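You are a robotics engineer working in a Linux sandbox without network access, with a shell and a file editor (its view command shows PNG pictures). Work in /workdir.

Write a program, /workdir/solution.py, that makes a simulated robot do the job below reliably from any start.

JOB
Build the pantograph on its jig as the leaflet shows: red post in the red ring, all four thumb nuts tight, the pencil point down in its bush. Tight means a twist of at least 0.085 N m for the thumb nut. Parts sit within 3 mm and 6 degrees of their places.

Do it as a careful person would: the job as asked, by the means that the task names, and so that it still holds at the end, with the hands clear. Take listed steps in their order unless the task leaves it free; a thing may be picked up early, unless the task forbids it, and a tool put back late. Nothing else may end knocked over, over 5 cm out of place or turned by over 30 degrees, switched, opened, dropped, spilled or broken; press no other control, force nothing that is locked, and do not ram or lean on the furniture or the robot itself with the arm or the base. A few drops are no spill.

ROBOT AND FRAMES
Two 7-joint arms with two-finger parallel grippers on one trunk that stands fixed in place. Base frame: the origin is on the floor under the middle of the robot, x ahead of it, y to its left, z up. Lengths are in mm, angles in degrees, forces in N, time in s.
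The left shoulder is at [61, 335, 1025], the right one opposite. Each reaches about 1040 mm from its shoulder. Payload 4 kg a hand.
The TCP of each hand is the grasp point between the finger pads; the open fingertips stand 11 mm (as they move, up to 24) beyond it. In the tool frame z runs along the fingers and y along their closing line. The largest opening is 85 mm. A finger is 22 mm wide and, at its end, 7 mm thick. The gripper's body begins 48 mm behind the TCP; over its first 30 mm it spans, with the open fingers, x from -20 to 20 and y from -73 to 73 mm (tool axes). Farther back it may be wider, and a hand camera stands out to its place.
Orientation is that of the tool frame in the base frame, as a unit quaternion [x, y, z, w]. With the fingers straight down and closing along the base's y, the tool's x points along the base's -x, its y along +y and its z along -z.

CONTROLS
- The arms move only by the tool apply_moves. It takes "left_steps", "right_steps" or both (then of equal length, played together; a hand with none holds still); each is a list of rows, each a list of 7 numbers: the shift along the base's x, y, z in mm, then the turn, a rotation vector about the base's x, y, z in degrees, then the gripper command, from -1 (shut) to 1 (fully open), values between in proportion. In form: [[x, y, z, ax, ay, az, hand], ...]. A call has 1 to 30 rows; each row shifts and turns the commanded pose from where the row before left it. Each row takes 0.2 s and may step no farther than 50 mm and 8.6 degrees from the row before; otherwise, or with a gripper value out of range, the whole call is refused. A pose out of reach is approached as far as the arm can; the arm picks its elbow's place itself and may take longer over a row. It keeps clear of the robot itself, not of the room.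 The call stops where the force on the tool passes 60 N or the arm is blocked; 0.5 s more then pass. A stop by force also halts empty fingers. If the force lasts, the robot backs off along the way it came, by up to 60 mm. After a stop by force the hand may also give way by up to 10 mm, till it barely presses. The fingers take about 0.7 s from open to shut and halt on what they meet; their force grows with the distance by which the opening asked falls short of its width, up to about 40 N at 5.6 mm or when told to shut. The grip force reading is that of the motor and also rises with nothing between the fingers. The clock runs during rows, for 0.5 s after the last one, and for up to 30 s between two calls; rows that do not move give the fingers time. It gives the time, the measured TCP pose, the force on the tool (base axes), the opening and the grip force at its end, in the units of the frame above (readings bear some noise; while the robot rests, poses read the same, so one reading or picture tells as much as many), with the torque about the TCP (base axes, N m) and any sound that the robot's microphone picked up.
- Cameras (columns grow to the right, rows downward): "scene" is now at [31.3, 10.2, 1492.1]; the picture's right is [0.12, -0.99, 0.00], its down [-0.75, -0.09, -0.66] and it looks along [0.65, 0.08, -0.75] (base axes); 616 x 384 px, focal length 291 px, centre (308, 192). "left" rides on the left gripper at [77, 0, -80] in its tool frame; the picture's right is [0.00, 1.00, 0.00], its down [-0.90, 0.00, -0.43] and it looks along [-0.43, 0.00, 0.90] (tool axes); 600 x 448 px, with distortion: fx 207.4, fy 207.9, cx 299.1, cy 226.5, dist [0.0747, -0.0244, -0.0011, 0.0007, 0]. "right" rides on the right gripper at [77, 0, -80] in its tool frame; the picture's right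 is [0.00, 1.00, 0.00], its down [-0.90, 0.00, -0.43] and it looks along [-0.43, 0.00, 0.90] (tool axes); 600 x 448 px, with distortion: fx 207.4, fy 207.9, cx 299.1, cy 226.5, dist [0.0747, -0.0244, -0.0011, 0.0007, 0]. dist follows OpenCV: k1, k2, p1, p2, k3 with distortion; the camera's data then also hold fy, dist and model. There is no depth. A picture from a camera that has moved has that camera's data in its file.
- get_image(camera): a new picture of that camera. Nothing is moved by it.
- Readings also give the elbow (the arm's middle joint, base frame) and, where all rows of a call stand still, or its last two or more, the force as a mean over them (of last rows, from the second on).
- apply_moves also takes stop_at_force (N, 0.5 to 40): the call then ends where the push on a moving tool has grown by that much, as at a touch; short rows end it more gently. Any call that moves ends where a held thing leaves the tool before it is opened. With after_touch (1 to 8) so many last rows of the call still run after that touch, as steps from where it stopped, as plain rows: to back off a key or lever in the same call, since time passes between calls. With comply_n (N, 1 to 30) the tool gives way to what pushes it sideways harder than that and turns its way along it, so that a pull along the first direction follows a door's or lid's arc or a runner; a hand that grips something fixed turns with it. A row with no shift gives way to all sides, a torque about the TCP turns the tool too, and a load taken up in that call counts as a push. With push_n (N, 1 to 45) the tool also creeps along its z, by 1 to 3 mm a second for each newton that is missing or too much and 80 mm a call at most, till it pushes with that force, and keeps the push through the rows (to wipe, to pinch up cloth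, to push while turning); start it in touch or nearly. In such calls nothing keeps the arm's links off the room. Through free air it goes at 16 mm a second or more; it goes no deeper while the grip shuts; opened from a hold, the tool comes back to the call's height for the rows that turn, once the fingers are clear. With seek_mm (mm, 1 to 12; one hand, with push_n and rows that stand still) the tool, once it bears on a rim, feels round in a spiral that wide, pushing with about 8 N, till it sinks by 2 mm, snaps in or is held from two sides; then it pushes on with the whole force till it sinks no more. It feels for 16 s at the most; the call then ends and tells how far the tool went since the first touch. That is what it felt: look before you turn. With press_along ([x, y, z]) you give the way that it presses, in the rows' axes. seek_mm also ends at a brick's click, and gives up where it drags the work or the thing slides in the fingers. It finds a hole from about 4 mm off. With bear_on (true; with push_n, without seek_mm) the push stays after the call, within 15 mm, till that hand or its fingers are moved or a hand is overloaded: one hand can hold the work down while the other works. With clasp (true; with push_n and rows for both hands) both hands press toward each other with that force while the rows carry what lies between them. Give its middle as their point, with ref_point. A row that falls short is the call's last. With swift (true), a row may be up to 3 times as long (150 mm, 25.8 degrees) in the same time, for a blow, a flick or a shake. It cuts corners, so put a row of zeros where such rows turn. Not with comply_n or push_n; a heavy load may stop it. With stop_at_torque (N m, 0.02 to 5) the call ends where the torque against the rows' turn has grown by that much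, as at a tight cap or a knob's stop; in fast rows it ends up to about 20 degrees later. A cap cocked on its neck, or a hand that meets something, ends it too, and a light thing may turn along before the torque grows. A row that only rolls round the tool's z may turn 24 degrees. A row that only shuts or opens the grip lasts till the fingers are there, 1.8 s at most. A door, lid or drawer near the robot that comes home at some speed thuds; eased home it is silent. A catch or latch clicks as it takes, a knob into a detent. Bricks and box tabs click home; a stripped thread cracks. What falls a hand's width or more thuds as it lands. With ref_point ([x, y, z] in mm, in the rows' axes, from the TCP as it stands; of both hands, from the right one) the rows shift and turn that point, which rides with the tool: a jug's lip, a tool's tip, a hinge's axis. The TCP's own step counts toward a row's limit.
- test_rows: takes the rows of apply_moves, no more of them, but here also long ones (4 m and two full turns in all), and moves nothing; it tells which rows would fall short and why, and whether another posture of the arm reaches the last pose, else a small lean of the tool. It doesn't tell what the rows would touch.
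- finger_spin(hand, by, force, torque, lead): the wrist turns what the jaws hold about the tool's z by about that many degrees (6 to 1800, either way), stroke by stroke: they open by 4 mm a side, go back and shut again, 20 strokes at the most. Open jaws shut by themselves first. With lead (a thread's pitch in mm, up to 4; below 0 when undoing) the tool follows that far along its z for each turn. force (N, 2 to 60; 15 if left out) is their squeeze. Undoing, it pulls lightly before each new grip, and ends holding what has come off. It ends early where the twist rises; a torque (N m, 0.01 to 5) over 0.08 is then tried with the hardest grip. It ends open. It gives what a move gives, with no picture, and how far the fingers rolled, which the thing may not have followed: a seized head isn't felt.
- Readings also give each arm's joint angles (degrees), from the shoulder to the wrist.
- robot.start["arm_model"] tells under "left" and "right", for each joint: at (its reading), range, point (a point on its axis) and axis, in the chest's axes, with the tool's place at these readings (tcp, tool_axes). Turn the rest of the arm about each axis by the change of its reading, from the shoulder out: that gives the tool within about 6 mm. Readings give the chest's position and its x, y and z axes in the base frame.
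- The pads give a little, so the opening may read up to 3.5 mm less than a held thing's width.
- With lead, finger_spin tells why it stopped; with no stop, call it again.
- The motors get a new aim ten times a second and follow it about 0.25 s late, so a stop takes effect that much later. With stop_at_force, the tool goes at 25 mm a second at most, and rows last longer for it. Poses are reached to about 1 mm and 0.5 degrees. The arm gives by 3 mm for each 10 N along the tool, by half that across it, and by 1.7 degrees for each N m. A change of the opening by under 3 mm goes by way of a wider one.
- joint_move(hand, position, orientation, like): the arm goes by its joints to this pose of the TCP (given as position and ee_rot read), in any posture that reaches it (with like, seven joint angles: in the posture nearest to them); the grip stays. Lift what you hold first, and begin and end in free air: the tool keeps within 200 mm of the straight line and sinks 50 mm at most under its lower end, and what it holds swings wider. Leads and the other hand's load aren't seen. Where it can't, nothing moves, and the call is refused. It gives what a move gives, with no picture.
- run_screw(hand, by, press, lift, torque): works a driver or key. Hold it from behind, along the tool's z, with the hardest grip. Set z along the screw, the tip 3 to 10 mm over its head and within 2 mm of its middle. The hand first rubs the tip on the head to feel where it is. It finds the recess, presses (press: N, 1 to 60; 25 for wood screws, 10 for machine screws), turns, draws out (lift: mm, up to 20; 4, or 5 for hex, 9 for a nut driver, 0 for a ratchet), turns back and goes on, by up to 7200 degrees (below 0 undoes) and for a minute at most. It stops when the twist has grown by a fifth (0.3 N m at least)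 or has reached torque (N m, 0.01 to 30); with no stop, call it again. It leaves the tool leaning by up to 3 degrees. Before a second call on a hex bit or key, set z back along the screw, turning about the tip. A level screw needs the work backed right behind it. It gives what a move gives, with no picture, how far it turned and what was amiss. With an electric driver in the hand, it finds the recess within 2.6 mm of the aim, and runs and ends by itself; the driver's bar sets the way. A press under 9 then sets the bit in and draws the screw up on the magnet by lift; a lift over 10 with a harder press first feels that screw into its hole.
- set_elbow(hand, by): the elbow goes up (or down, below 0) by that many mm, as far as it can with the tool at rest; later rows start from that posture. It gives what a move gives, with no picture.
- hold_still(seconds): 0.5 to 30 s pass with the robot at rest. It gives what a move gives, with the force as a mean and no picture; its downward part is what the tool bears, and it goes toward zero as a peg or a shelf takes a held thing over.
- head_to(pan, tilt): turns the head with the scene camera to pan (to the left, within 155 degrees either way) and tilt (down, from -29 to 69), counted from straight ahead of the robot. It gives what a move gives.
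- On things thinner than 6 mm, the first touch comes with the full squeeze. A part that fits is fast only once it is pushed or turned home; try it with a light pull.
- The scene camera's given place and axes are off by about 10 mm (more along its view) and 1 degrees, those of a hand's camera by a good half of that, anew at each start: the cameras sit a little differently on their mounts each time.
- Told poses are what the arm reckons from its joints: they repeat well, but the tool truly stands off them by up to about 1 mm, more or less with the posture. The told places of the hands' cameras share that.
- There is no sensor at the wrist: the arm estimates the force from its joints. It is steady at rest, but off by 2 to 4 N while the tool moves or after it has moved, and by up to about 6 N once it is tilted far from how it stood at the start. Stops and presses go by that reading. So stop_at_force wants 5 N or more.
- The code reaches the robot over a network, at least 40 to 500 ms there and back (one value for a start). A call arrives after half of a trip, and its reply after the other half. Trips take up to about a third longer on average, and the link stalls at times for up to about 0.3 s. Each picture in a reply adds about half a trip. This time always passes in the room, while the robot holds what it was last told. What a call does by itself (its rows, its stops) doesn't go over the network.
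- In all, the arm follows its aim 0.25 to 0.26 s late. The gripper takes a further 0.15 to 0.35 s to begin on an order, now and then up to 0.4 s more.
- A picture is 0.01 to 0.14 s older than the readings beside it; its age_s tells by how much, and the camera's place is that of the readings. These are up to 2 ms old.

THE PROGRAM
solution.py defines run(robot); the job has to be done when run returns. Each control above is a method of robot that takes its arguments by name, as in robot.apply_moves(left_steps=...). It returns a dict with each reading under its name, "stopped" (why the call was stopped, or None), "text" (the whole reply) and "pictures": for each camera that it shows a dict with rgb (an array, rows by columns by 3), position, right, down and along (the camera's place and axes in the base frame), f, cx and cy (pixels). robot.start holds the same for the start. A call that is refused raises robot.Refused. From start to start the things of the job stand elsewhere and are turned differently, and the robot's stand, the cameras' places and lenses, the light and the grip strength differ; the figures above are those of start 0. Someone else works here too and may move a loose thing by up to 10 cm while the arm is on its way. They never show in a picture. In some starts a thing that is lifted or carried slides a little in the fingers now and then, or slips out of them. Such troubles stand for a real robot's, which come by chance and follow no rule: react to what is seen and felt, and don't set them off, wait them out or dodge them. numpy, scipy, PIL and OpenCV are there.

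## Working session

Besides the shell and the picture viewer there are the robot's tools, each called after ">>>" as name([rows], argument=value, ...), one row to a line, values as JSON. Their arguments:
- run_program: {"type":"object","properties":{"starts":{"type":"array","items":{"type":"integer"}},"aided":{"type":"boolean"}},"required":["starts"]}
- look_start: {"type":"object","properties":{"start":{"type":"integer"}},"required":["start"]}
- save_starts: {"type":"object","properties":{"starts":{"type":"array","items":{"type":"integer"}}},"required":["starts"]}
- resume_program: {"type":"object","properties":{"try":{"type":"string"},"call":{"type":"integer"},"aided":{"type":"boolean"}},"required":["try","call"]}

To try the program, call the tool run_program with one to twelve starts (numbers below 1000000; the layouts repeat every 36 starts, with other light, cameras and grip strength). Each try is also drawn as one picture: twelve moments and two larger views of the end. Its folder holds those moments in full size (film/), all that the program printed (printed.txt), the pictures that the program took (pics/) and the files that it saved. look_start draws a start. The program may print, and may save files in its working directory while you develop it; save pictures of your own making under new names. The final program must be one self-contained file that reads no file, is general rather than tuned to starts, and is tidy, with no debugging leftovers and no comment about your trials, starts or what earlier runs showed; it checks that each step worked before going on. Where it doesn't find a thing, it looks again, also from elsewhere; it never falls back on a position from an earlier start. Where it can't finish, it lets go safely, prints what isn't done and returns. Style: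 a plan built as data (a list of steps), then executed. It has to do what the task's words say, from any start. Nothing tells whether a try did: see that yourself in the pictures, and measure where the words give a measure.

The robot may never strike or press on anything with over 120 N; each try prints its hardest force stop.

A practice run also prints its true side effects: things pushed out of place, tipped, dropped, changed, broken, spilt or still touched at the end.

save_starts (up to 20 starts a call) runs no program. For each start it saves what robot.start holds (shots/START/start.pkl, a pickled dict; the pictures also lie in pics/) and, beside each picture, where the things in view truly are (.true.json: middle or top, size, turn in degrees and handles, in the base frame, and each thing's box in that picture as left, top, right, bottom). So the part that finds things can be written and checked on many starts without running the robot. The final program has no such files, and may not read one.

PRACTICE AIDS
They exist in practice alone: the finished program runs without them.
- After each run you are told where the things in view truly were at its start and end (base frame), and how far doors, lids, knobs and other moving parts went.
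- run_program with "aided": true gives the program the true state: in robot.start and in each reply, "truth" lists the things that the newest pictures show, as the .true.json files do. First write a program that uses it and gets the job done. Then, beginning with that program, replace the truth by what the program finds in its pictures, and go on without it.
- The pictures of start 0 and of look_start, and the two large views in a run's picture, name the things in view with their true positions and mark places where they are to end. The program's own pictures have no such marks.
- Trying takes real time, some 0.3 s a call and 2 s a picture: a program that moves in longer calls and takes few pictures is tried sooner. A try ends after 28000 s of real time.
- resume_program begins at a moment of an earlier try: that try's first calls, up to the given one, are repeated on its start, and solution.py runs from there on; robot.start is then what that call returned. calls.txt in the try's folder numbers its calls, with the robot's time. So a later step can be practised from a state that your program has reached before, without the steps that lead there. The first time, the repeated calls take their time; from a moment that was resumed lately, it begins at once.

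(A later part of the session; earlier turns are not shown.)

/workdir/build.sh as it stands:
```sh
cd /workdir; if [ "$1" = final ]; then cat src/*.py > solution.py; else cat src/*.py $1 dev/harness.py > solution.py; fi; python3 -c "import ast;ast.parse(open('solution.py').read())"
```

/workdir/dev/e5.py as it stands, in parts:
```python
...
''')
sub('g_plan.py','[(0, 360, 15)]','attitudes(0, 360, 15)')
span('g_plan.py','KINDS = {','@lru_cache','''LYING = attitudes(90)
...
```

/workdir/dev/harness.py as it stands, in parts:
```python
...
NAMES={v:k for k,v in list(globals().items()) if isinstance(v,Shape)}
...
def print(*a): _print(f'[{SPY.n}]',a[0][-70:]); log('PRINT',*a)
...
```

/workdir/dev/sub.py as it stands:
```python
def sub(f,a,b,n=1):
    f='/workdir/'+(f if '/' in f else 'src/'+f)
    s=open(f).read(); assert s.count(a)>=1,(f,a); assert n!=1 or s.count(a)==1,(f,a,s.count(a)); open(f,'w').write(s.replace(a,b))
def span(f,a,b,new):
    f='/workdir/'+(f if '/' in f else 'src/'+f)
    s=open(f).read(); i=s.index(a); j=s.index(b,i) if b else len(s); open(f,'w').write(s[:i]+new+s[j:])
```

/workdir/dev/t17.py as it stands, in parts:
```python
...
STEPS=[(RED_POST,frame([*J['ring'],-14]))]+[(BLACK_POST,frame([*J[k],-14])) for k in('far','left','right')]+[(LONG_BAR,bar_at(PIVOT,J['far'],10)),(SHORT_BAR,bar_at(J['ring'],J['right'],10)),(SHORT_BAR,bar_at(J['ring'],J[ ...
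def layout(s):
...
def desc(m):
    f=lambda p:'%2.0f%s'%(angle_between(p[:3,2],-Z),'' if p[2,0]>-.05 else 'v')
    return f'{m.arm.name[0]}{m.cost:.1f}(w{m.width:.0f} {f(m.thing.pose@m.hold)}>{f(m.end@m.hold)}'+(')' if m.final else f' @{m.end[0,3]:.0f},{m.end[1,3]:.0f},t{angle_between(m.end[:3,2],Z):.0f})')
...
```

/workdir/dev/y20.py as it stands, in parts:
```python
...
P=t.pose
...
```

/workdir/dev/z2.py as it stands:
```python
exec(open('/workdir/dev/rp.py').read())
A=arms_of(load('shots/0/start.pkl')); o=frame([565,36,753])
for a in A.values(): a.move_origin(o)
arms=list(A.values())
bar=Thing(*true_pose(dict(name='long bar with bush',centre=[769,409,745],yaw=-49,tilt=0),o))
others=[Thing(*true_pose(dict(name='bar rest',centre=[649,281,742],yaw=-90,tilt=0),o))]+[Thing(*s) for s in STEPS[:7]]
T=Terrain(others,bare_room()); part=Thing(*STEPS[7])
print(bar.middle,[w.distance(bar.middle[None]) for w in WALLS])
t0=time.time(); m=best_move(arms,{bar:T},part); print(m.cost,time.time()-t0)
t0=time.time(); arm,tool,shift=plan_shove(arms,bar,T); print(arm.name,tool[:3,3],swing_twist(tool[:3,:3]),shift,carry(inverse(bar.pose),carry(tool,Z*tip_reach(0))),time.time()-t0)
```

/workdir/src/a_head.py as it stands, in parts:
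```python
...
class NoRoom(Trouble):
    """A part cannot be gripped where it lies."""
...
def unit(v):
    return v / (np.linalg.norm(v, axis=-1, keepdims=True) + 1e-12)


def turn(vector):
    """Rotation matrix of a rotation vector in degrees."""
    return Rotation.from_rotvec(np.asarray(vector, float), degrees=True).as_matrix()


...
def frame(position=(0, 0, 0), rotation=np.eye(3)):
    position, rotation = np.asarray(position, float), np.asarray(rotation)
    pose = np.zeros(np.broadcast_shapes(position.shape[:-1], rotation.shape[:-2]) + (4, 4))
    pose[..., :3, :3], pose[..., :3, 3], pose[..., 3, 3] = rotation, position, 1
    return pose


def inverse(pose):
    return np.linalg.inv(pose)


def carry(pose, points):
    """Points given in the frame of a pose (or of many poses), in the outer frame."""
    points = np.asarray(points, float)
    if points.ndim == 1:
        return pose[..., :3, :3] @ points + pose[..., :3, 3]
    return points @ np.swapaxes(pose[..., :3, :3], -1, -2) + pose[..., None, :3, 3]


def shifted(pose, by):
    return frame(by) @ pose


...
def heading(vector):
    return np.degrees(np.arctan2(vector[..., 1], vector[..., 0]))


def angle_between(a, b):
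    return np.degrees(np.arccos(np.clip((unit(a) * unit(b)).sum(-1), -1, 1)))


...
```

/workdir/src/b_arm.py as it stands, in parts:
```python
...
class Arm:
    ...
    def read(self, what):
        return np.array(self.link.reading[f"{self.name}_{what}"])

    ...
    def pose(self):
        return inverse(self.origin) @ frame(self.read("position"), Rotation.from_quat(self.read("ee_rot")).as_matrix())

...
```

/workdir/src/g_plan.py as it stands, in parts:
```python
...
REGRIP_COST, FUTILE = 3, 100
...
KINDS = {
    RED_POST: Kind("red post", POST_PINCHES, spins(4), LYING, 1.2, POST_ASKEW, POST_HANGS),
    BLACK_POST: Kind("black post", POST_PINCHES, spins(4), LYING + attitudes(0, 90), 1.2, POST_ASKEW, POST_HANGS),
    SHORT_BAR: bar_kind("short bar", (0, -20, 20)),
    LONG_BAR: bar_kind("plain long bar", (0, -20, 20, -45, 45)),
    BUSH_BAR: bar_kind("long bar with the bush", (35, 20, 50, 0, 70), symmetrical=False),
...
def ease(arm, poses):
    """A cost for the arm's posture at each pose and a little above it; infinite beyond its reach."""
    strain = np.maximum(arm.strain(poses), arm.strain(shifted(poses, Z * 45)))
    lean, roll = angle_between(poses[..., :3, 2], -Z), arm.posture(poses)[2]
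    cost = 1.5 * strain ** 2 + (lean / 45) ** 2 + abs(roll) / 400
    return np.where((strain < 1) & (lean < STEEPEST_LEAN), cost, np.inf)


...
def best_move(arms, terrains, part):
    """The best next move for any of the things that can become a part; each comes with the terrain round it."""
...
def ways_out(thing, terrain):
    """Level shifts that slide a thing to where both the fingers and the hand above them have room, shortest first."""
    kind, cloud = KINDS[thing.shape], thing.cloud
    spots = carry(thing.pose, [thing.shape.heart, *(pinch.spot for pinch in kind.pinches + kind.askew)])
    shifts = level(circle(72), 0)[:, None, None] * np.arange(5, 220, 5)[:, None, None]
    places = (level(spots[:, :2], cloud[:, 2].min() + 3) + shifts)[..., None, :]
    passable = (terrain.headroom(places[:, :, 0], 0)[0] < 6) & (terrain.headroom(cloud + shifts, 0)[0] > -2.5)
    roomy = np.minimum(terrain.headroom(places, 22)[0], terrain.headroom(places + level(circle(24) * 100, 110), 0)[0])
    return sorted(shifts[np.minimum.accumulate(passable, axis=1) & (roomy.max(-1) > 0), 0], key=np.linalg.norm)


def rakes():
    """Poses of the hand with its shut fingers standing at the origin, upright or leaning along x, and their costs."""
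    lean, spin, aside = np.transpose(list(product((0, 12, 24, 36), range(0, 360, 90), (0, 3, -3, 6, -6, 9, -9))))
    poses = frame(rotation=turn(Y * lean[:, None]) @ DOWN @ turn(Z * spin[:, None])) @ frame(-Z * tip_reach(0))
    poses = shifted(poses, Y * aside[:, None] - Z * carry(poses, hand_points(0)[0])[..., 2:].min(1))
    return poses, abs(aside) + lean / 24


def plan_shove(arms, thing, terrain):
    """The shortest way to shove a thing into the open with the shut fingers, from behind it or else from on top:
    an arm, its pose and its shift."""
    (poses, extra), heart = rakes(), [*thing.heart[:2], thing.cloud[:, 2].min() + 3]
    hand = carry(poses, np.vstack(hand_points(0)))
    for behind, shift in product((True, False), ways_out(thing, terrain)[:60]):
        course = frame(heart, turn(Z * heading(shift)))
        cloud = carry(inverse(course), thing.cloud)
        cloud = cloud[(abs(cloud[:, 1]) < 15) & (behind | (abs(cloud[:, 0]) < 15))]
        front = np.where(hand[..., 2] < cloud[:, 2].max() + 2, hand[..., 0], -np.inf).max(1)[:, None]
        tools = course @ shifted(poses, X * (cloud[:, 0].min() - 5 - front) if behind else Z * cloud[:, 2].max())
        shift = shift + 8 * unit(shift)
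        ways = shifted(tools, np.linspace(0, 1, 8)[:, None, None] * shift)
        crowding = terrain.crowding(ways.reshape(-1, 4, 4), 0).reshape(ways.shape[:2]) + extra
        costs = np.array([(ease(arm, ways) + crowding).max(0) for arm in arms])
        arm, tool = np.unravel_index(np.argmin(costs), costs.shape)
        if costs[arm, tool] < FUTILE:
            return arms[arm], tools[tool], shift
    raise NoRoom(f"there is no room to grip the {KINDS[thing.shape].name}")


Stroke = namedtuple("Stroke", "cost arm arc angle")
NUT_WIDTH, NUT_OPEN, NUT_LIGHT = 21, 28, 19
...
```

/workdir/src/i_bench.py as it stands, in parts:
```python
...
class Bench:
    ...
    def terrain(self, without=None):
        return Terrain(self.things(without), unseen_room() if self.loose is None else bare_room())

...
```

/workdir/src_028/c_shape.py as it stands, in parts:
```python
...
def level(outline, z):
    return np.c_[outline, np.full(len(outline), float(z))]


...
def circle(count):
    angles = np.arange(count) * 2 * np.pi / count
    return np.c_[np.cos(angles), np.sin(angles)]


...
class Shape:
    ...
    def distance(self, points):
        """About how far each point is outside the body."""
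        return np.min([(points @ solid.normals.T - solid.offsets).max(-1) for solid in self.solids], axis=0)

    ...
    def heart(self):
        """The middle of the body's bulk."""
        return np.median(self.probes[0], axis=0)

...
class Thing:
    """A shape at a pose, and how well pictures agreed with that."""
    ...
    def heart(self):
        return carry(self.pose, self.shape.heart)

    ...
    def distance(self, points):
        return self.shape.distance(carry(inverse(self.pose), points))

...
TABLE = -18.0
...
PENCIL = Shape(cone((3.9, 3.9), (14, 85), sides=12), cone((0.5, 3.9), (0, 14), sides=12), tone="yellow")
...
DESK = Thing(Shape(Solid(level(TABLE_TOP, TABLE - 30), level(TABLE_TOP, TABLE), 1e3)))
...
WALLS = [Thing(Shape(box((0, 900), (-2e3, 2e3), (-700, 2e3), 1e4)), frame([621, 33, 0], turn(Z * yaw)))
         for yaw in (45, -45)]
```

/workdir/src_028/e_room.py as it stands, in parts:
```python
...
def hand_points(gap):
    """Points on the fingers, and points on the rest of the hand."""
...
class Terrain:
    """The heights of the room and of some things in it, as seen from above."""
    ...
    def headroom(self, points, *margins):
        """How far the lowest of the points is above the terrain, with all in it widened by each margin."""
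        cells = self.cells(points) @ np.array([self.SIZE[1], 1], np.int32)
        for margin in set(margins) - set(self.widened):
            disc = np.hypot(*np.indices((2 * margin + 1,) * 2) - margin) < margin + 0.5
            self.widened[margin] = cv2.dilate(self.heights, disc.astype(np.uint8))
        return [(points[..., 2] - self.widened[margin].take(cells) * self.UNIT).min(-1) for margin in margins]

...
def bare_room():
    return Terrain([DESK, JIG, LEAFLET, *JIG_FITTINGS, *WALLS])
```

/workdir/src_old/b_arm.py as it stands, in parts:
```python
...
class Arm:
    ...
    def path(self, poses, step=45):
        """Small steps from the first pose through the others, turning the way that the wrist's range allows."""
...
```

```bash
cd /workdir; python3 - <<'EOF'
import sys; sys.path.insert(0,'dev')
from sub import *
span('g_plan.py','def plan_shove(','Stroke = namedtuple','''def plan_shove(arms, thing, terrain):
    """The shortest way to shove a thing into the open with the shut fingers: an arm, its pose and its shift."""
    (poses, extra), heart = rakes(), [*thing.heart[:2], thing.cloud[:, 2].min() + 3]
    hand = carry(poses, np.vstack(hand_points(0)))
    for shift in ways_out(thing, terrain)[:60]:
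        course, shift = frame(heart, turn(Z * heading(shift))), shift + 8 * unit(shift)
        cloud = carry(inverse(course), thing.cloud)
        rear, _, _ = cloud[abs(cloud[:, 1]) < 15].min(0)
        _, _, top = cloud[abs(cloud[:, 1]) < 15].max(0)
        front = np.where(hand[..., 2] < top + 2, hand[..., 0], -np.inf).max(1)
        tools = course @ shifted(poses, X * (rear - 5 - front[:, None]))
        ways = shifted(tools, np.linspace(0, 1, 8)[:, None, None] * shift)
        crowding = terrain.crowding(ways.reshape(-1, 4, 4), 0).reshape(ways.shape[:2]) + extra
        costs = np.array([(ease(arm, ways) + crowding).max(0) for arm in arms])
        arm, tool = np.unravel_index(np.argmin(costs), costs.shape)
        if costs[arm, tool] < FUTILE:
            return arms[arm], tools[tool], shift
    raise NoRoom(f"there is no room to grip the {KINDS[thing.shape].name}")


''')
sub('g_plan.py','''        cloud = carry(inverse(course), thing.cloud)
        rear, _, _ = cloud[abs(cloud[:, 1]) < 15].min(0)
        _, _, top = cloud[abs(cloud[:, 1]) < 15].max(0)
        front = np.where(hand[..., 2] < top + 2, hand[..., 0], -np.inf).max(1)
        tools = course @ shifted(poses, X * (rear - 5 - front[:, None]))
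''','''        along, across, up = carry(inverse(course), thing.cloud).T
        in_lane = abs(across) < 15
        front = np.where(hand[..., 2] < up[in_lane].max() + 2, hand[..., 0], -np.inf).max(1)
        tools = course @ shifted(poses, X * (along[in_lane].min() - 5 - front[:, None]))
''')
sub('g_plan.py','level(circle(24) * 100, 110)','level(circle(24) * 92, 130)')
EOF
cat dev/y20.py; cat > dev/z5.py <<'EOF'
exec(open('/workdir/dev/rp.py').read())
seed=int(sys.argv[1]); rng=np.random.default_rng(seed); t00=time.time()
while time.time()-t00<float(sys.argv[2]):
    s=int(rng.choice([int(os.path.basename(d)) for d in glob.glob('shots/*') if int(os.path.basename(d))<36])); A,loose,o=layout(s); arms=list(A.values())
    k=int(rng.choice([0,1,1,4,5,7,7,8,12])); S,goal=STEPS[k]; mine=[t for t in loose if t.shape is S]
    if not mine: continue
    t=mine[rng.integers(len(mine))]; gone=[x[0] for x in STEPS[:k]]; others=[]
    for u in loose:
        if u is t: continue
        if u.shape in gone: gone.remove(u.shape)
        else: others.append(u)
    others+=[Thing(*x) for x in STEPS[:k]]; T=Terrain(others,bare_room())
    for _ in range(200):
        R=turn(Z*rng.uniform(-25,25))@t.pose[:3,:3]
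        if S is PENCIL: R=turn(Z*rng.uniform(0,360))@turn(X*90)
        c=t.middle+turn(Z*rng.uniform(0,360))@X*rng.uniform(40,100); P=frame(c-R@S.middle,R); P[2,3]+=TABLE-carry(P,S.cloud)[:,2].min(); u=Thing(S,P)
        wall=min(w.distance(u.heart[None])[0] for w in WALLS)
        if wall<70 and T.headroom(u.cloud,1)[0]>-.2 and DESK.distance(u.heart[None]-25*Z)[0]<-3: break
    else: continue
    part=Thing(S,goal); m=best_move(arms,{u:T},part); out=f'{s} {NAMES[S]} tilt {angle_between(P[:3,2],Z):.0f} at {u.heart[:2].round()} wall {wall:.0f}: '
    if m.cost<FUTILE: out+=desc(m)
    else:
        try:
            a,tool,sh=plan_shove(arms,u,T); u2=Thing(S,shifted(P,sh-5*unit(sh))); m=best_move(arms,{u2:T},part)
            out+=f'SHOVE {sh[:2].round()} lean {angle_between(tool[:3,2],-Z):.0f} then '+(desc(m) if m.cost<FUTILE else 'FUTILE')
        except Trouble: out+='NO SHOVE'
    print(out,flush=True)
EOF
(OMP_NUM_THREADS=1 python3 dev/z5.py 1 200 > /tmp/a1 2>&1 &  OMP_NUM_THREADS=1 python3 dev/z5.py 2 200 > /tmp/a2 2>&1; wait); cat /tmp/a1 /tmp/a2 | grep -c . ; cat /tmp/a1 /tmp/a2 | grep -E "SHOVE|Error|Trace" ; python3 dev/z2.py
```

```text
exec(open('dev/t17.py').read().split("if __name__")[0])
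d='024_start40'; r=load(f'runs/{d}/rec.pkl'); A=arms_of(r['start'])
for h,(o,c,w) in r['extra'].items(): A[h].move_origin(o)
arms=list(A.values())
sv=[sv for n,k,sv in r['notes'] if k=='survey' and n==574][0]
th=[Thing(globals()[s],p) for s,p,_ in sv['things']]; built=[Thing(globals()[s],p) for s,p in sv['built']]
t=[t for t in th if t.shape is PENCIL][0]
T=Terrain([u for u in th+built if u is not t],bare_room())
P=t.pose
cases=[(PENCIL,P),(PENCIL,shifted(P,[0,.8,0])),(PENCIL,shifted(P,[0,-11,0])),(PENCIL,shifted(P,[40,-22,0])),(NUT,frame([42,0,0])),(NUT,frame([128,0,0])),(PENCIL,frame([42,0,3.9],turn(Y*90))),(NUT,frame([80,-134,-7.5],turn(X*90)))]
for S,P in cases:
    t=Thing(S,P); t0=time.time(); part=Thing(S,frame([*BUSH,0]) if S is PENCIL else frame([169.6,0,29]))
    try: a,tool,sh=plan_shove(arms,t,T); out=(a.name,tool[:3,3],swing_twist(tool[:3,:3])[1].round(),sh); t2=Thing(S,shifted(P,sh))
    except NoRoom: out='none'; t2=None
    t1=time.time()-t0
    print(NAMES[S],t.middle,out,'%.0fs'%t1,desc(plan_rescue(arms,t,T)),t2 and desc(plan_rescue(arms,t2,T)),flush=True)
172
26 PENCIL tilt 90 at [ 193. -301.] wall 66: SHOVE [-23.  -2.] lean 24 then FUTILE
10 PENCIL tilt 90 at [ 225. -285.] wall 55: NO SHOVE
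9 BUSH_BAR tilt 0 at [173. 394.] wall 62: SHOVE [-29. -24.] lean 24 then l1.6(w20  0> 0)
18 BUSH_BAR tilt 0 at [162. 417.] wall 53: SHOVE [-37. -31.] lean 36 then l3.2(w20  0> 0)
23 PENCIL tilt 90 at [ 271. -222.] wall 67: NO SHOVE
29 PENCIL tilt 90 at [ 204. -292.] wall 65: SHOVE [-42.   7.] lean 24 then r11.1(w8  0> 0 @47,-126,t90)
35 PENCIL tilt 90 at [ 280. -228.] wall 57: NO SHOVE
16 RED_POST tilt 90 at [ 208. -346.] wall 24: NO SHOVE
20 PENCIL tilt 90 at [ 233. -281.] wall 52: NO SHOVE
20 PENCIL tilt 90 at [ 246. -254.] wall 63: SHOVE [-93. -65.] lean 24 then r4.4(w8  8> 8 @45,-123,t90)
12 PENCIL tilt 90 at [ 252. -290.] wall 33: NO SHOVE
20 PENCIL tilt 90 at [ 281. -218.] wall 63: NO SHOVE
27 PENCIL tilt 90 at [ 257. -264.] wall 48: NO SHOVE
31 PENCIL tilt 90 at [ 250. -269.] wall 49: NO SHOVE
33 PENCIL tilt 90 at [ 256. -236.] wall 68: NO SHOVE
28 BUSH_BAR tilt 0 at [186. 407.] wall 43: SHOVE [-46. -26.] lean 36 then l1.0(w20  0> 0)
18 BUSH_BAR tilt 0 at [ 78. 490.] wall 61: SHOVE [-39. -18.] lean 24 then l2.1(w20 15v>15v)
22 PENCIL tilt 90 at [ 262. -232.] wall 66: NO SHOVE
5 PENCIL tilt 90 at [ 257. -258.] wall 51: NO SHOVE
5 PENCIL tilt 90 at [ 259. -278.] wall 36: NO SHOVE
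11 PENCIL tilt 90 at [ 271. -260.] wall 41: NO SHOVE
21 PENCIL tilt 90 at [ 236. -270.] wall 58: NO SHOVE
19 PENCIL tilt 90 at [ 216. -324.] wall 34: NO SHOVE
0 PENCIL tilt 90 at [ 192. -303.] wall 66: SHOVE [-32.   9.] lean 36 then r3.0(w8  0> 0 @45,-123,t90)
25 PENCIL tilt 90 at [ 283. -235.] wall 49: NO SHOVE
4 PENCIL tilt 90 at [ 237. -279.] wall 51: NO SHOVE
8 BUSH_BAR tilt 0 at [148. 412.] wall 66: SHOVE [-16. -29.] lean 24 then l1.1(w20  0> 0)
30 PENCIL tilt 90 at [ 204. -297.] wall 61: SHOVE [-22.   6.] lean 36 then r24.2(w8  8v> 8v @125,-77,t90)
9 PENCIL tilt 90 at [ 257. -269.] wall 44: NO SHOVE
9 PENCIL tilt 90 at [ 265. -267.] wall 40: NO SHOVE
18 BUSH_BAR tilt 0 at [ 92. 481.] wall 57: SHOVE [-37. -21.] lean 24 then l3.2(w20  8v> 8v)
24 PENCIL tilt 90 at [ 227. -276.] wall 60: NO SHOVE
17 PENCIL tilt 90 at [ 238. -278.] wall 51: NO SHOVE
35 PENCIL tilt 90 at [ 278. -255.] wall 39: NO SHOVE
17 PENCIL tilt 90 at [ 201. -303.] wall 59: SHOVE [-25.  21.] lean 24 then r3.0(w8  0> 0 @45,-123,t90)
27 BUSH_BAR tilt 0 at [151. 436.] wall 47: SHOVE [-35. -25.] lean 36 then l1.0(w20  0> 0)
25 PENCIL tilt 90 at [ 236. -294.] wall 40: SHOVE [-66.  18.] lean 36 then r3.4(w8  0> 0 @104,-85,t90)
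3 PENCIL tilt 90 at [ 215. -306.] wall 47: SHOVE [-61.  16.] lean 36 then r3.1(w8  0> 0 @45,-123,t90)
28 PENCIL tilt 90 at [ 210. -291.] wall 61: SHOVE [-36.  13.] lean 36 then r13.7(w8  8> 8 @173,-45,t90)
20 PENCIL tilt 90 at [ 213. -279.] wall 67: SHOVE [-18.  15.] lean 24 then FUTILE
29 PENCIL tilt 90 at [ 271. -248.] wall 49: NO SHOVE
3 PENCIL tilt 90 at [ 281. -209.] wall 69: NO SHOVE
18 BUSH_BAR tilt 0 at [156. 409.] wall 64: SHOVE [-29. -24.] lean 24 then l3.3(w20  0> 0)
5 PENCIL tilt 90 at [ 233. -260.] wall 67: NO SHOVE
23 PENCIL tilt 90 at [ 245. -247.] wall 68: NO SHOVE
30 PENCIL tilt 90 at [ 263. -254.] wall 51: NO SHOVE
30 PENCIL tilt 90 at [ 290. -223.] wall 53: NO SHOVE
20 PENCIL tilt 90 at [ 286. -228.] wall 53: NO SHOVE
23 NUT tilt 0 at [ 217. -284.] wall 61: NO SHOVE
28 PENCIL tilt 90 at [ 195. -305.] wall 62: SHOVE [-31.  11.] lean 24 then r19.3(w8  0>15 @150,-39,t90)
22 PENCIL tilt 90 at [ 228. -279.] wall 57: SHOVE [-37.  -7.] lean 36 then r15.7(w8  8> 8 @173,-45,t90)
12 PENCIL tilt 90 at [ 297. -214.] wall 54: NO SHOVE
22 PENCIL tilt 90 at [ 243. -263.] wall 58: NO SHOVE
14 PENCIL tilt 90 at [ 271. -219.] wall 69: NO SHOVE
22 PENCIL tilt 90 at [ 269. -247.] wall 51: NO SHOVE
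24 PENCIL tilt 90 at [ 189. -312.] wall 62: SHOVE [-25.  21.] lean 24 then FUTILE
11 PENCIL tilt 90 at [ 269. -249.] wall 50: NO SHOVE
8 PENCIL tilt 90 at [ 240. -267.] wall 57: NO SHOVE
8 PENCIL tilt 90 at [ 233. -266.] wall 63: NO SHOVE
23 PENCIL tilt 90 at [ 239. -269.] wall 57: NO SHOVE
21 PENCIL tilt 90 at [ 215. -288.] wall 60: SHOVE [-63.  -5.] lean 24 then r13.2(w8  8> 8 @173,-45,t90)
[204. 373.  -8.] [array([54.45]), array([535.28])]
inf 6.952899217605591
left [226.   375.41   8.74] (array([ 20.65, -29.49,   0.  ]), np.float64(124.99999999999999)) [-35.22 -24.66   0.  ] [14.08 32.16  7.41] 0.22116374969482422
```

```bash
cd /workdir; python3 - <<'EOF'
import glob, cv2, numpy as np, json
F=sorted(glob.glob('runs/030_start130/pics/*_[lr]*.png'))[-26:]
print([f.split('/')[-1][:-4] for f in F])
pick=[F[i] for i in (5,6,7,8,-6,-5,-4,-3)]
t=[]
for f in pick:
    im=cv2.resize(cv2.imread(f),(400,299)); cv2.putText(im,f.split('/')[-1],(4,18),0,0.6,(0,0,255),2); t.append(im)
cv2.imwrite('m130.png',np.vstack([np.hstack(t[:4]),np.hstack(t[4:])]))
EOF
grep -l "no longer where" runs/*/printed.txt runs/*/log.txt 2>/dev/null | tr '\n' ' '
```

```text
['388_right', '390_right', '428_left', '430_left', '432_left', '444_left', '446_left', '503_left', '505_left', '508_right', '510_right', '514_right', '516_right', '519_right', '521_right', '523_right', '525_right', '527_right', '529_right', '532_left', '534_left', '536_left', '538_left', '541_right', '552_right', '555_right']
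runs/017_start39/printed.txt runs/017_start45/printed.txt runs/017_start51/printed.txt runs/020_start71/printed.txt runs/023_start91/printed.txt runs/028_start111/printed.txt runs/030_start126/printed.txt runs/030_start130/printed.txt runs/017_start39/log.txt runs/017_start45/log.txt runs/017_start51/log.txt runs/020_start71/log.txt runs/023_start91/log.txt 
```

View /workdir/m130.png

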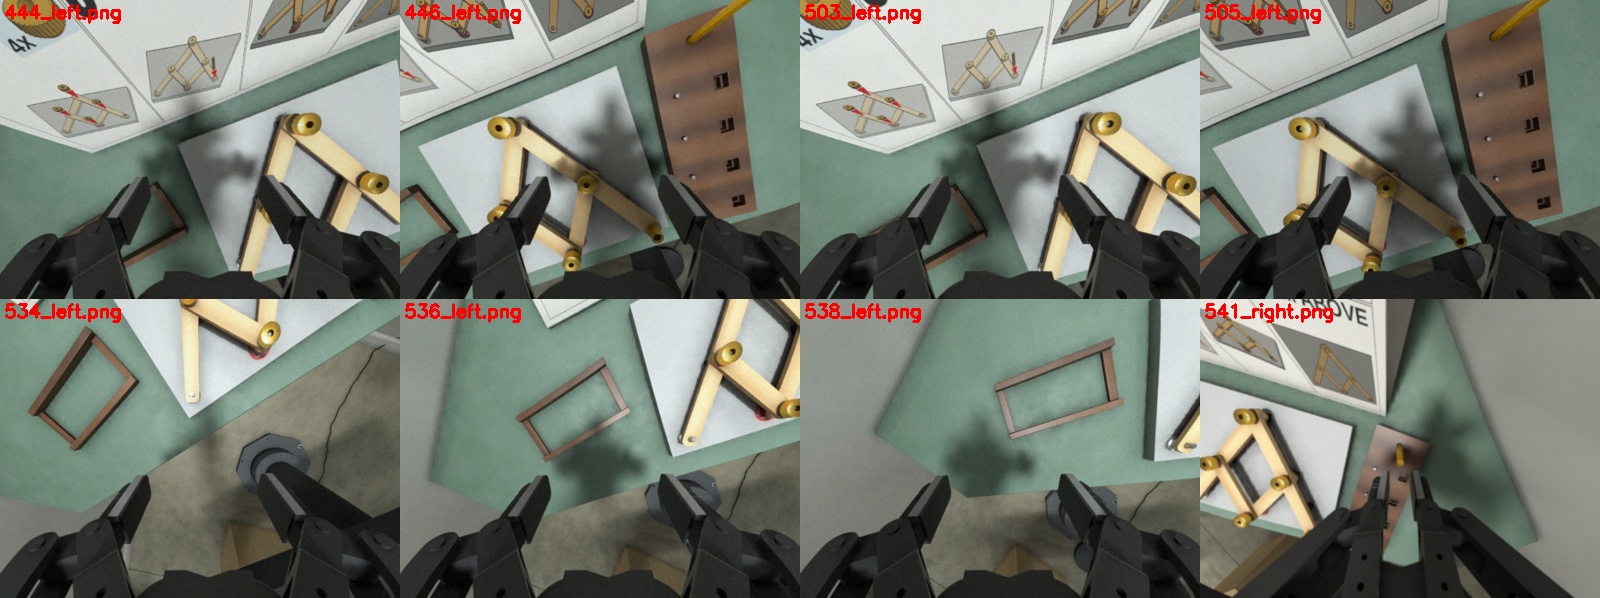

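```bash
cd /workdir; grep -h "no longer where" runs/017_start39/log.txt runs/017_start45/log.txt runs/017_start51/log.txt runs/020_start71/log.txt runs/023_start91/log.txt | cut -c1-140; cat /tmp/a1 /tmp/a2 | awk '{k=$2; n[k]++; if ($0~/NO SHOVE|FUTILE/) f[k]++} END{for(k in n) print k, n[k], f[k]+0}'; python3 - <<'EOF'
import cv2, numpy as np
t=[]
for n in ('508_right','510_right','541_right'):
    im=cv2.imread(f'runs/030_start130/pics/{n}.png')[40:340,150:450]; im=cv2.resize(im,(500,500),interpolation=cv2.INTER_CUBIC); cv2.putText(im,n,(4,18),0,0.6,(0,0,255),2); t.append(im)
cv2.imwrite('m130.png',np.hstack(t))
EOF
```

```text
PRINT Trying to set a black post in the right pocket: the black post is no longer where it was.
PRINT Trying to set a black post in the right pocket: the black post is no longer where it was.
PRINT Trying to set a black post in the right pocket: the black post is no longer where it was.
PRINT Trying to set the red post in the red ring: the red post is no longer where it was.
PRINT Trying to lay the long bar with the bush on the far post and the right post: the long bar with the bush is no longer where it was.
PRINT Trying to set the red post in the red ring: the red post is no longer where it was.
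PRINT Trying to set the red post in the red ring: the red post is no longer where it was.
NUT 2 1
BUSH_BAR 43 0
BLACK_POST 54 0
RED_POST 20 1
PENCIL 53 40
```

View /workdir/m130.png

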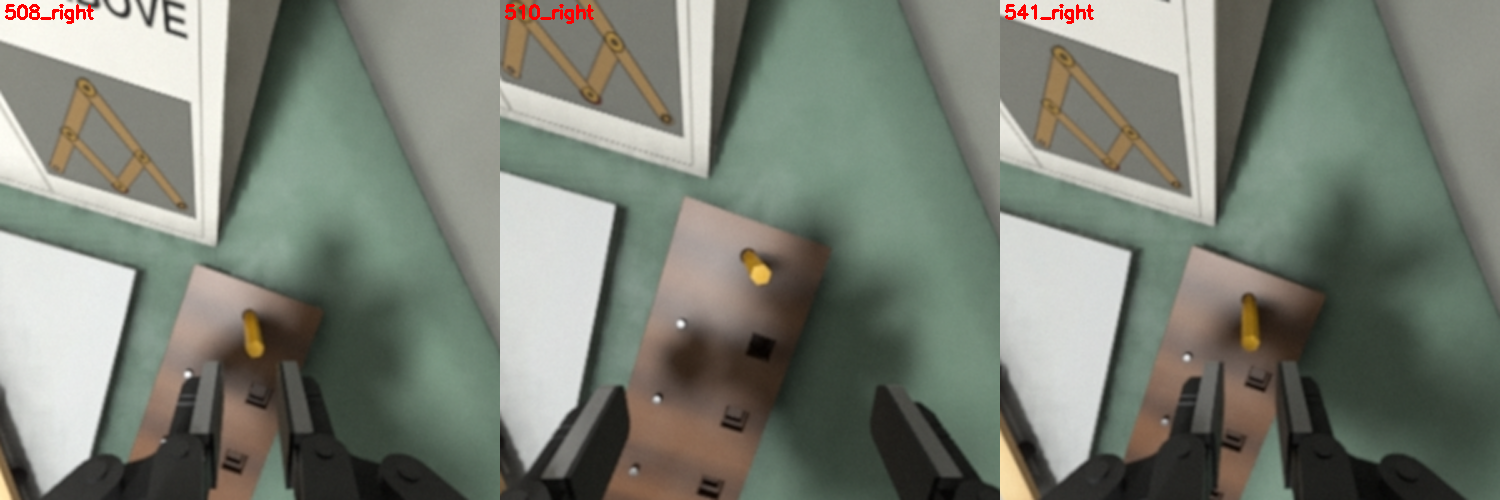

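```bash
cd /workdir; sed -i 's/^exec(open(.dev\/t17.py.).read().split("if __name__")\[0\])/exec(open("dev\/rp.py").read())/' dev/y20.py; timeout 200 python3 dev/y20.py | cut -c1-200; bash build.sh final; rm -rf src_035; cp -r src src_035; md5sum solution.py; wc -l solution.py; awk 'length>120' solution.py | wc -l; python3 -m pyflakes solution.py 2>&1 | head; diff <(cat src_028/*.py) solution.py
```

```text
PENCIL [  86.85 -135.06  -14.08] ('right', array([ 147.4 , -144.05,    8.92]), np.float64(-90.0), array([-123.,    0.,    0.])) 0s linf(w8 90>90 @44,-136,t90) r3.1(w8  0> 0 @104,-85,t90)
PENCIL [  86.85 -134.26  -14.08] ('right', array([ 147.4 , -143.25,    8.92]), np.float64(-90.0), array([-123.,    0.,    0.])) 0s linf(w8 90>90 @44,-135,t90) r3.1(w8  0> 0 @104,-85,t90)
PENCIL [  86.85 -146.06  -14.08] ('right', array([ 147.4 , -146.05,    8.92]), np.float64(-90.0), array([-118.,    0.,    0.])) 0s linf(w8 90>90 @44,-147,t90) r3.1(w8  0> 0 @104,-85,t90)
PENCIL [ 126.85 -157.06  -14.08] ('right', array([ 187.4 , -148.05,    8.92]), np.float64(-90.0), array([-168.,    0.,    0.])) 0s linf(w8 90>90 @84,-158,t90) r3.1(w8  0> 0 @110,-108,t90)
NUT [42.  0.  6.] none 1s linf(w21 180>180 @42,0,t0) None
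NUT [128.   0.   6.] none 1s linf(w21 180>180 @128,0,t0) None
PENCIL [84.5  0.   3.9] ('left', array([ 85.92, -22.96,  26.9 ]), np.float64(100.0), array([-2.26, 12.8 ,  0.  ])) 0s l4.0(w8  0> 0 @110,108,t90) l6.5(w8  0> 0 @110,108,t90)
NUT [  80.  -140.    -7.5] ('left', array([ 108.5 , -141.75,    8.9 ]), np.float64(90.0), array([-133.,    0.,    0.])) 0s l0.6(w21  0> 0 @143,89,t90) l0.3(w21  8v> 8v @142,85,t90)
f831a5da5f3beac1a9eaedee7890eaa2  solution.py
1753 solution.py
0
python3.13: No module named pyflakes
271,272c271,273
<         """Press along the fingers and go along a line."""
<         self.play(self.rows([self.aim] * 3 + through([self.aim, shifted(self.aim, shift)], 8)), push_n=force)
---
>         """Press down and go along a line."""
>         path = [self.aim] * 3 + through([self.aim, shifted(self.aim, shift)], 8)
>         self.play(self.rows(path), push_n=force, press_along=[0, 0, -1])
1153,1155c1154,1155
< def plan_shove(arms, thing, terrain):
<     """The shortest way to shove a thing into the open with the shut fingers, from behind it or else from on top:
<     an arm, its pose and its shift."""
---
> def ways_out(thing, terrain):
>     """Level shifts that slide a thing to where both the fingers and the hand above them have room, shortest first."""
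1158d1157
<     spots = level(spots[:, :2], cloud[:, 2].min() + 3)
1160,1171c1159,1185
<     passable = (terrain.headroom(spots[:1] + shifts, 0)[0] < 6) & (terrain.headroom(cloud + shifts, 0)[0] > -2.5)
<     roomy = terrain.headroom((spots + shifts)[..., None, :], 22)[0].max(-1) > 0
<     shifts = sorted(shifts[np.minimum.accumulate(passable, axis=1) & roomy, 0], key=np.linalg.norm)
<     asides = np.array([0, 3, -3, 6, -6, 8, -8, 9.5, -9.5])[:, None, None]
<     for behind, shift in product((True, False), shifts[:60]):
<         course = frame(spots[0], turn(Z * heading(shift)))
<         along, across, up = carry(inverse(course), cloud).T
<         tip = X * (along[abs(across) < 11].min() - 19) if behind else Z * up.max()
<         tools = course @ frame(tip + Z * tip_reach(0), DOWN) @ spins(4) @ frame(X * asides)
<         ways = shifted(tools, np.linspace(0, 1, 8)[:, None, None, None] * (shift + 8 * unit(shift)))
<         crowding = terrain.crowding(ways.reshape(-1, 4, 4), 0).reshape(ways.shape[:3]) + abs(asides[..., 0])
<         costs = np.array([(ease(arm, ways) + crowding).max(0).ravel() for arm in arms])
---
>     places = (level(spots[:, :2], cloud[:, 2].min() + 3) + shifts)[..., None, :]
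>     passable = (terrain.headroom(places[:, :, 0], 0)[0] < 6) & (terrain.headroom(cloud + shifts, 0)[0] > -2.5)
>     roomy = np.minimum(terrain.headroom(places, 22)[0], terrain.headroom(places + level(circle(24) * 92, 130), 0)[0])
>     return sorted(shifts[np.minimum.accumulate(passable, axis=1) & (roomy.max(-1) > 0), 0], key=np.linalg.norm)
> 
> 
> def rakes():
>     """Poses of the hand with its shut fingers standing at the origin, upright or leaning along x, and their costs."""
>     lean, spin, aside = np.transpose(list(product((0, 12, 24, 36), range(0, 360, 90), (0, 3, -3, 6, -6, 9, -9))))
>     poses = frame(rotation=turn(Y * lean[:, None]) @ DOWN @ turn(Z * spin[:, None])) @ frame(-Z * tip_reach(0))
>     poses = shifted(poses, Y * aside[:, None] - Z * carry(poses, hand_points(0)[0])[..., 2:].min(1))
>     return poses, abs(aside) + lean / 24
> 
> 
> def plan_shove(arms, thing, terrain):
>     """The shortest way to shove a thing into the open with the shut fingers: an arm, its pose and its shift."""
>     (poses, extra), heart = rakes(), [*thing.heart[:2], thing.cloud[:, 2].min() + 3]
>     hand = carry(poses, np.vstack(hand_points(0)))
>     for shift in ways_out(thing, terrain)[:60]:
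>         course, shift = frame(heart, turn(Z * heading(shift))), shift + 8 * unit(shift)
>         along, across, up = carry(inverse(course), thing.cloud).T
>         in_lane = abs(across) < 15
>         front = np.where(hand[..., 2] < up[in_lane].max() + 2, hand[..., 0], -np.inf).max(1)
>         tools = course @ shifted(poses, X * (along[in_lane].min() - 5 - front[:, None]))
>         ways = shifted(tools, np.linspace(0, 1, 8)[:, None, None] * shift)
>         crowding = terrain.crowding(ways.reshape(-1, 4, 4), 0).reshape(ways.shape[:2]) + extra
>         costs = np.array([(ease(arm, ways) + crowding).max(0) for arm in arms])
1174,1175c1188,1189
<             return arms[arm], tools.reshape(-1, 4, 4)[tool], shift + 8 * unit(shift)
<     raise NoRoom(f"there is no room to grip the {kind.name}")
---
>             return arms[arm], tools[tool], shift
>     raise NoRoom(f"there is no room to grip the {KINDS[thing.shape].name}")
1402c1416
<                 if sure and not any(overlap(thing, other) for other in kept):
---
>                 if sure and tilt_of(thing.pose) < 15 and not any(overlap(thing, other) for other in kept):
1476c1490
<         if not arm.feel(-Z * 32) or arm.pose[2, 3] > tool[2, 3] + 4:
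---
>         if not arm.feel(-Z * 42) or arm.pose[2, 3] > tool[2, 3] + 4:
```

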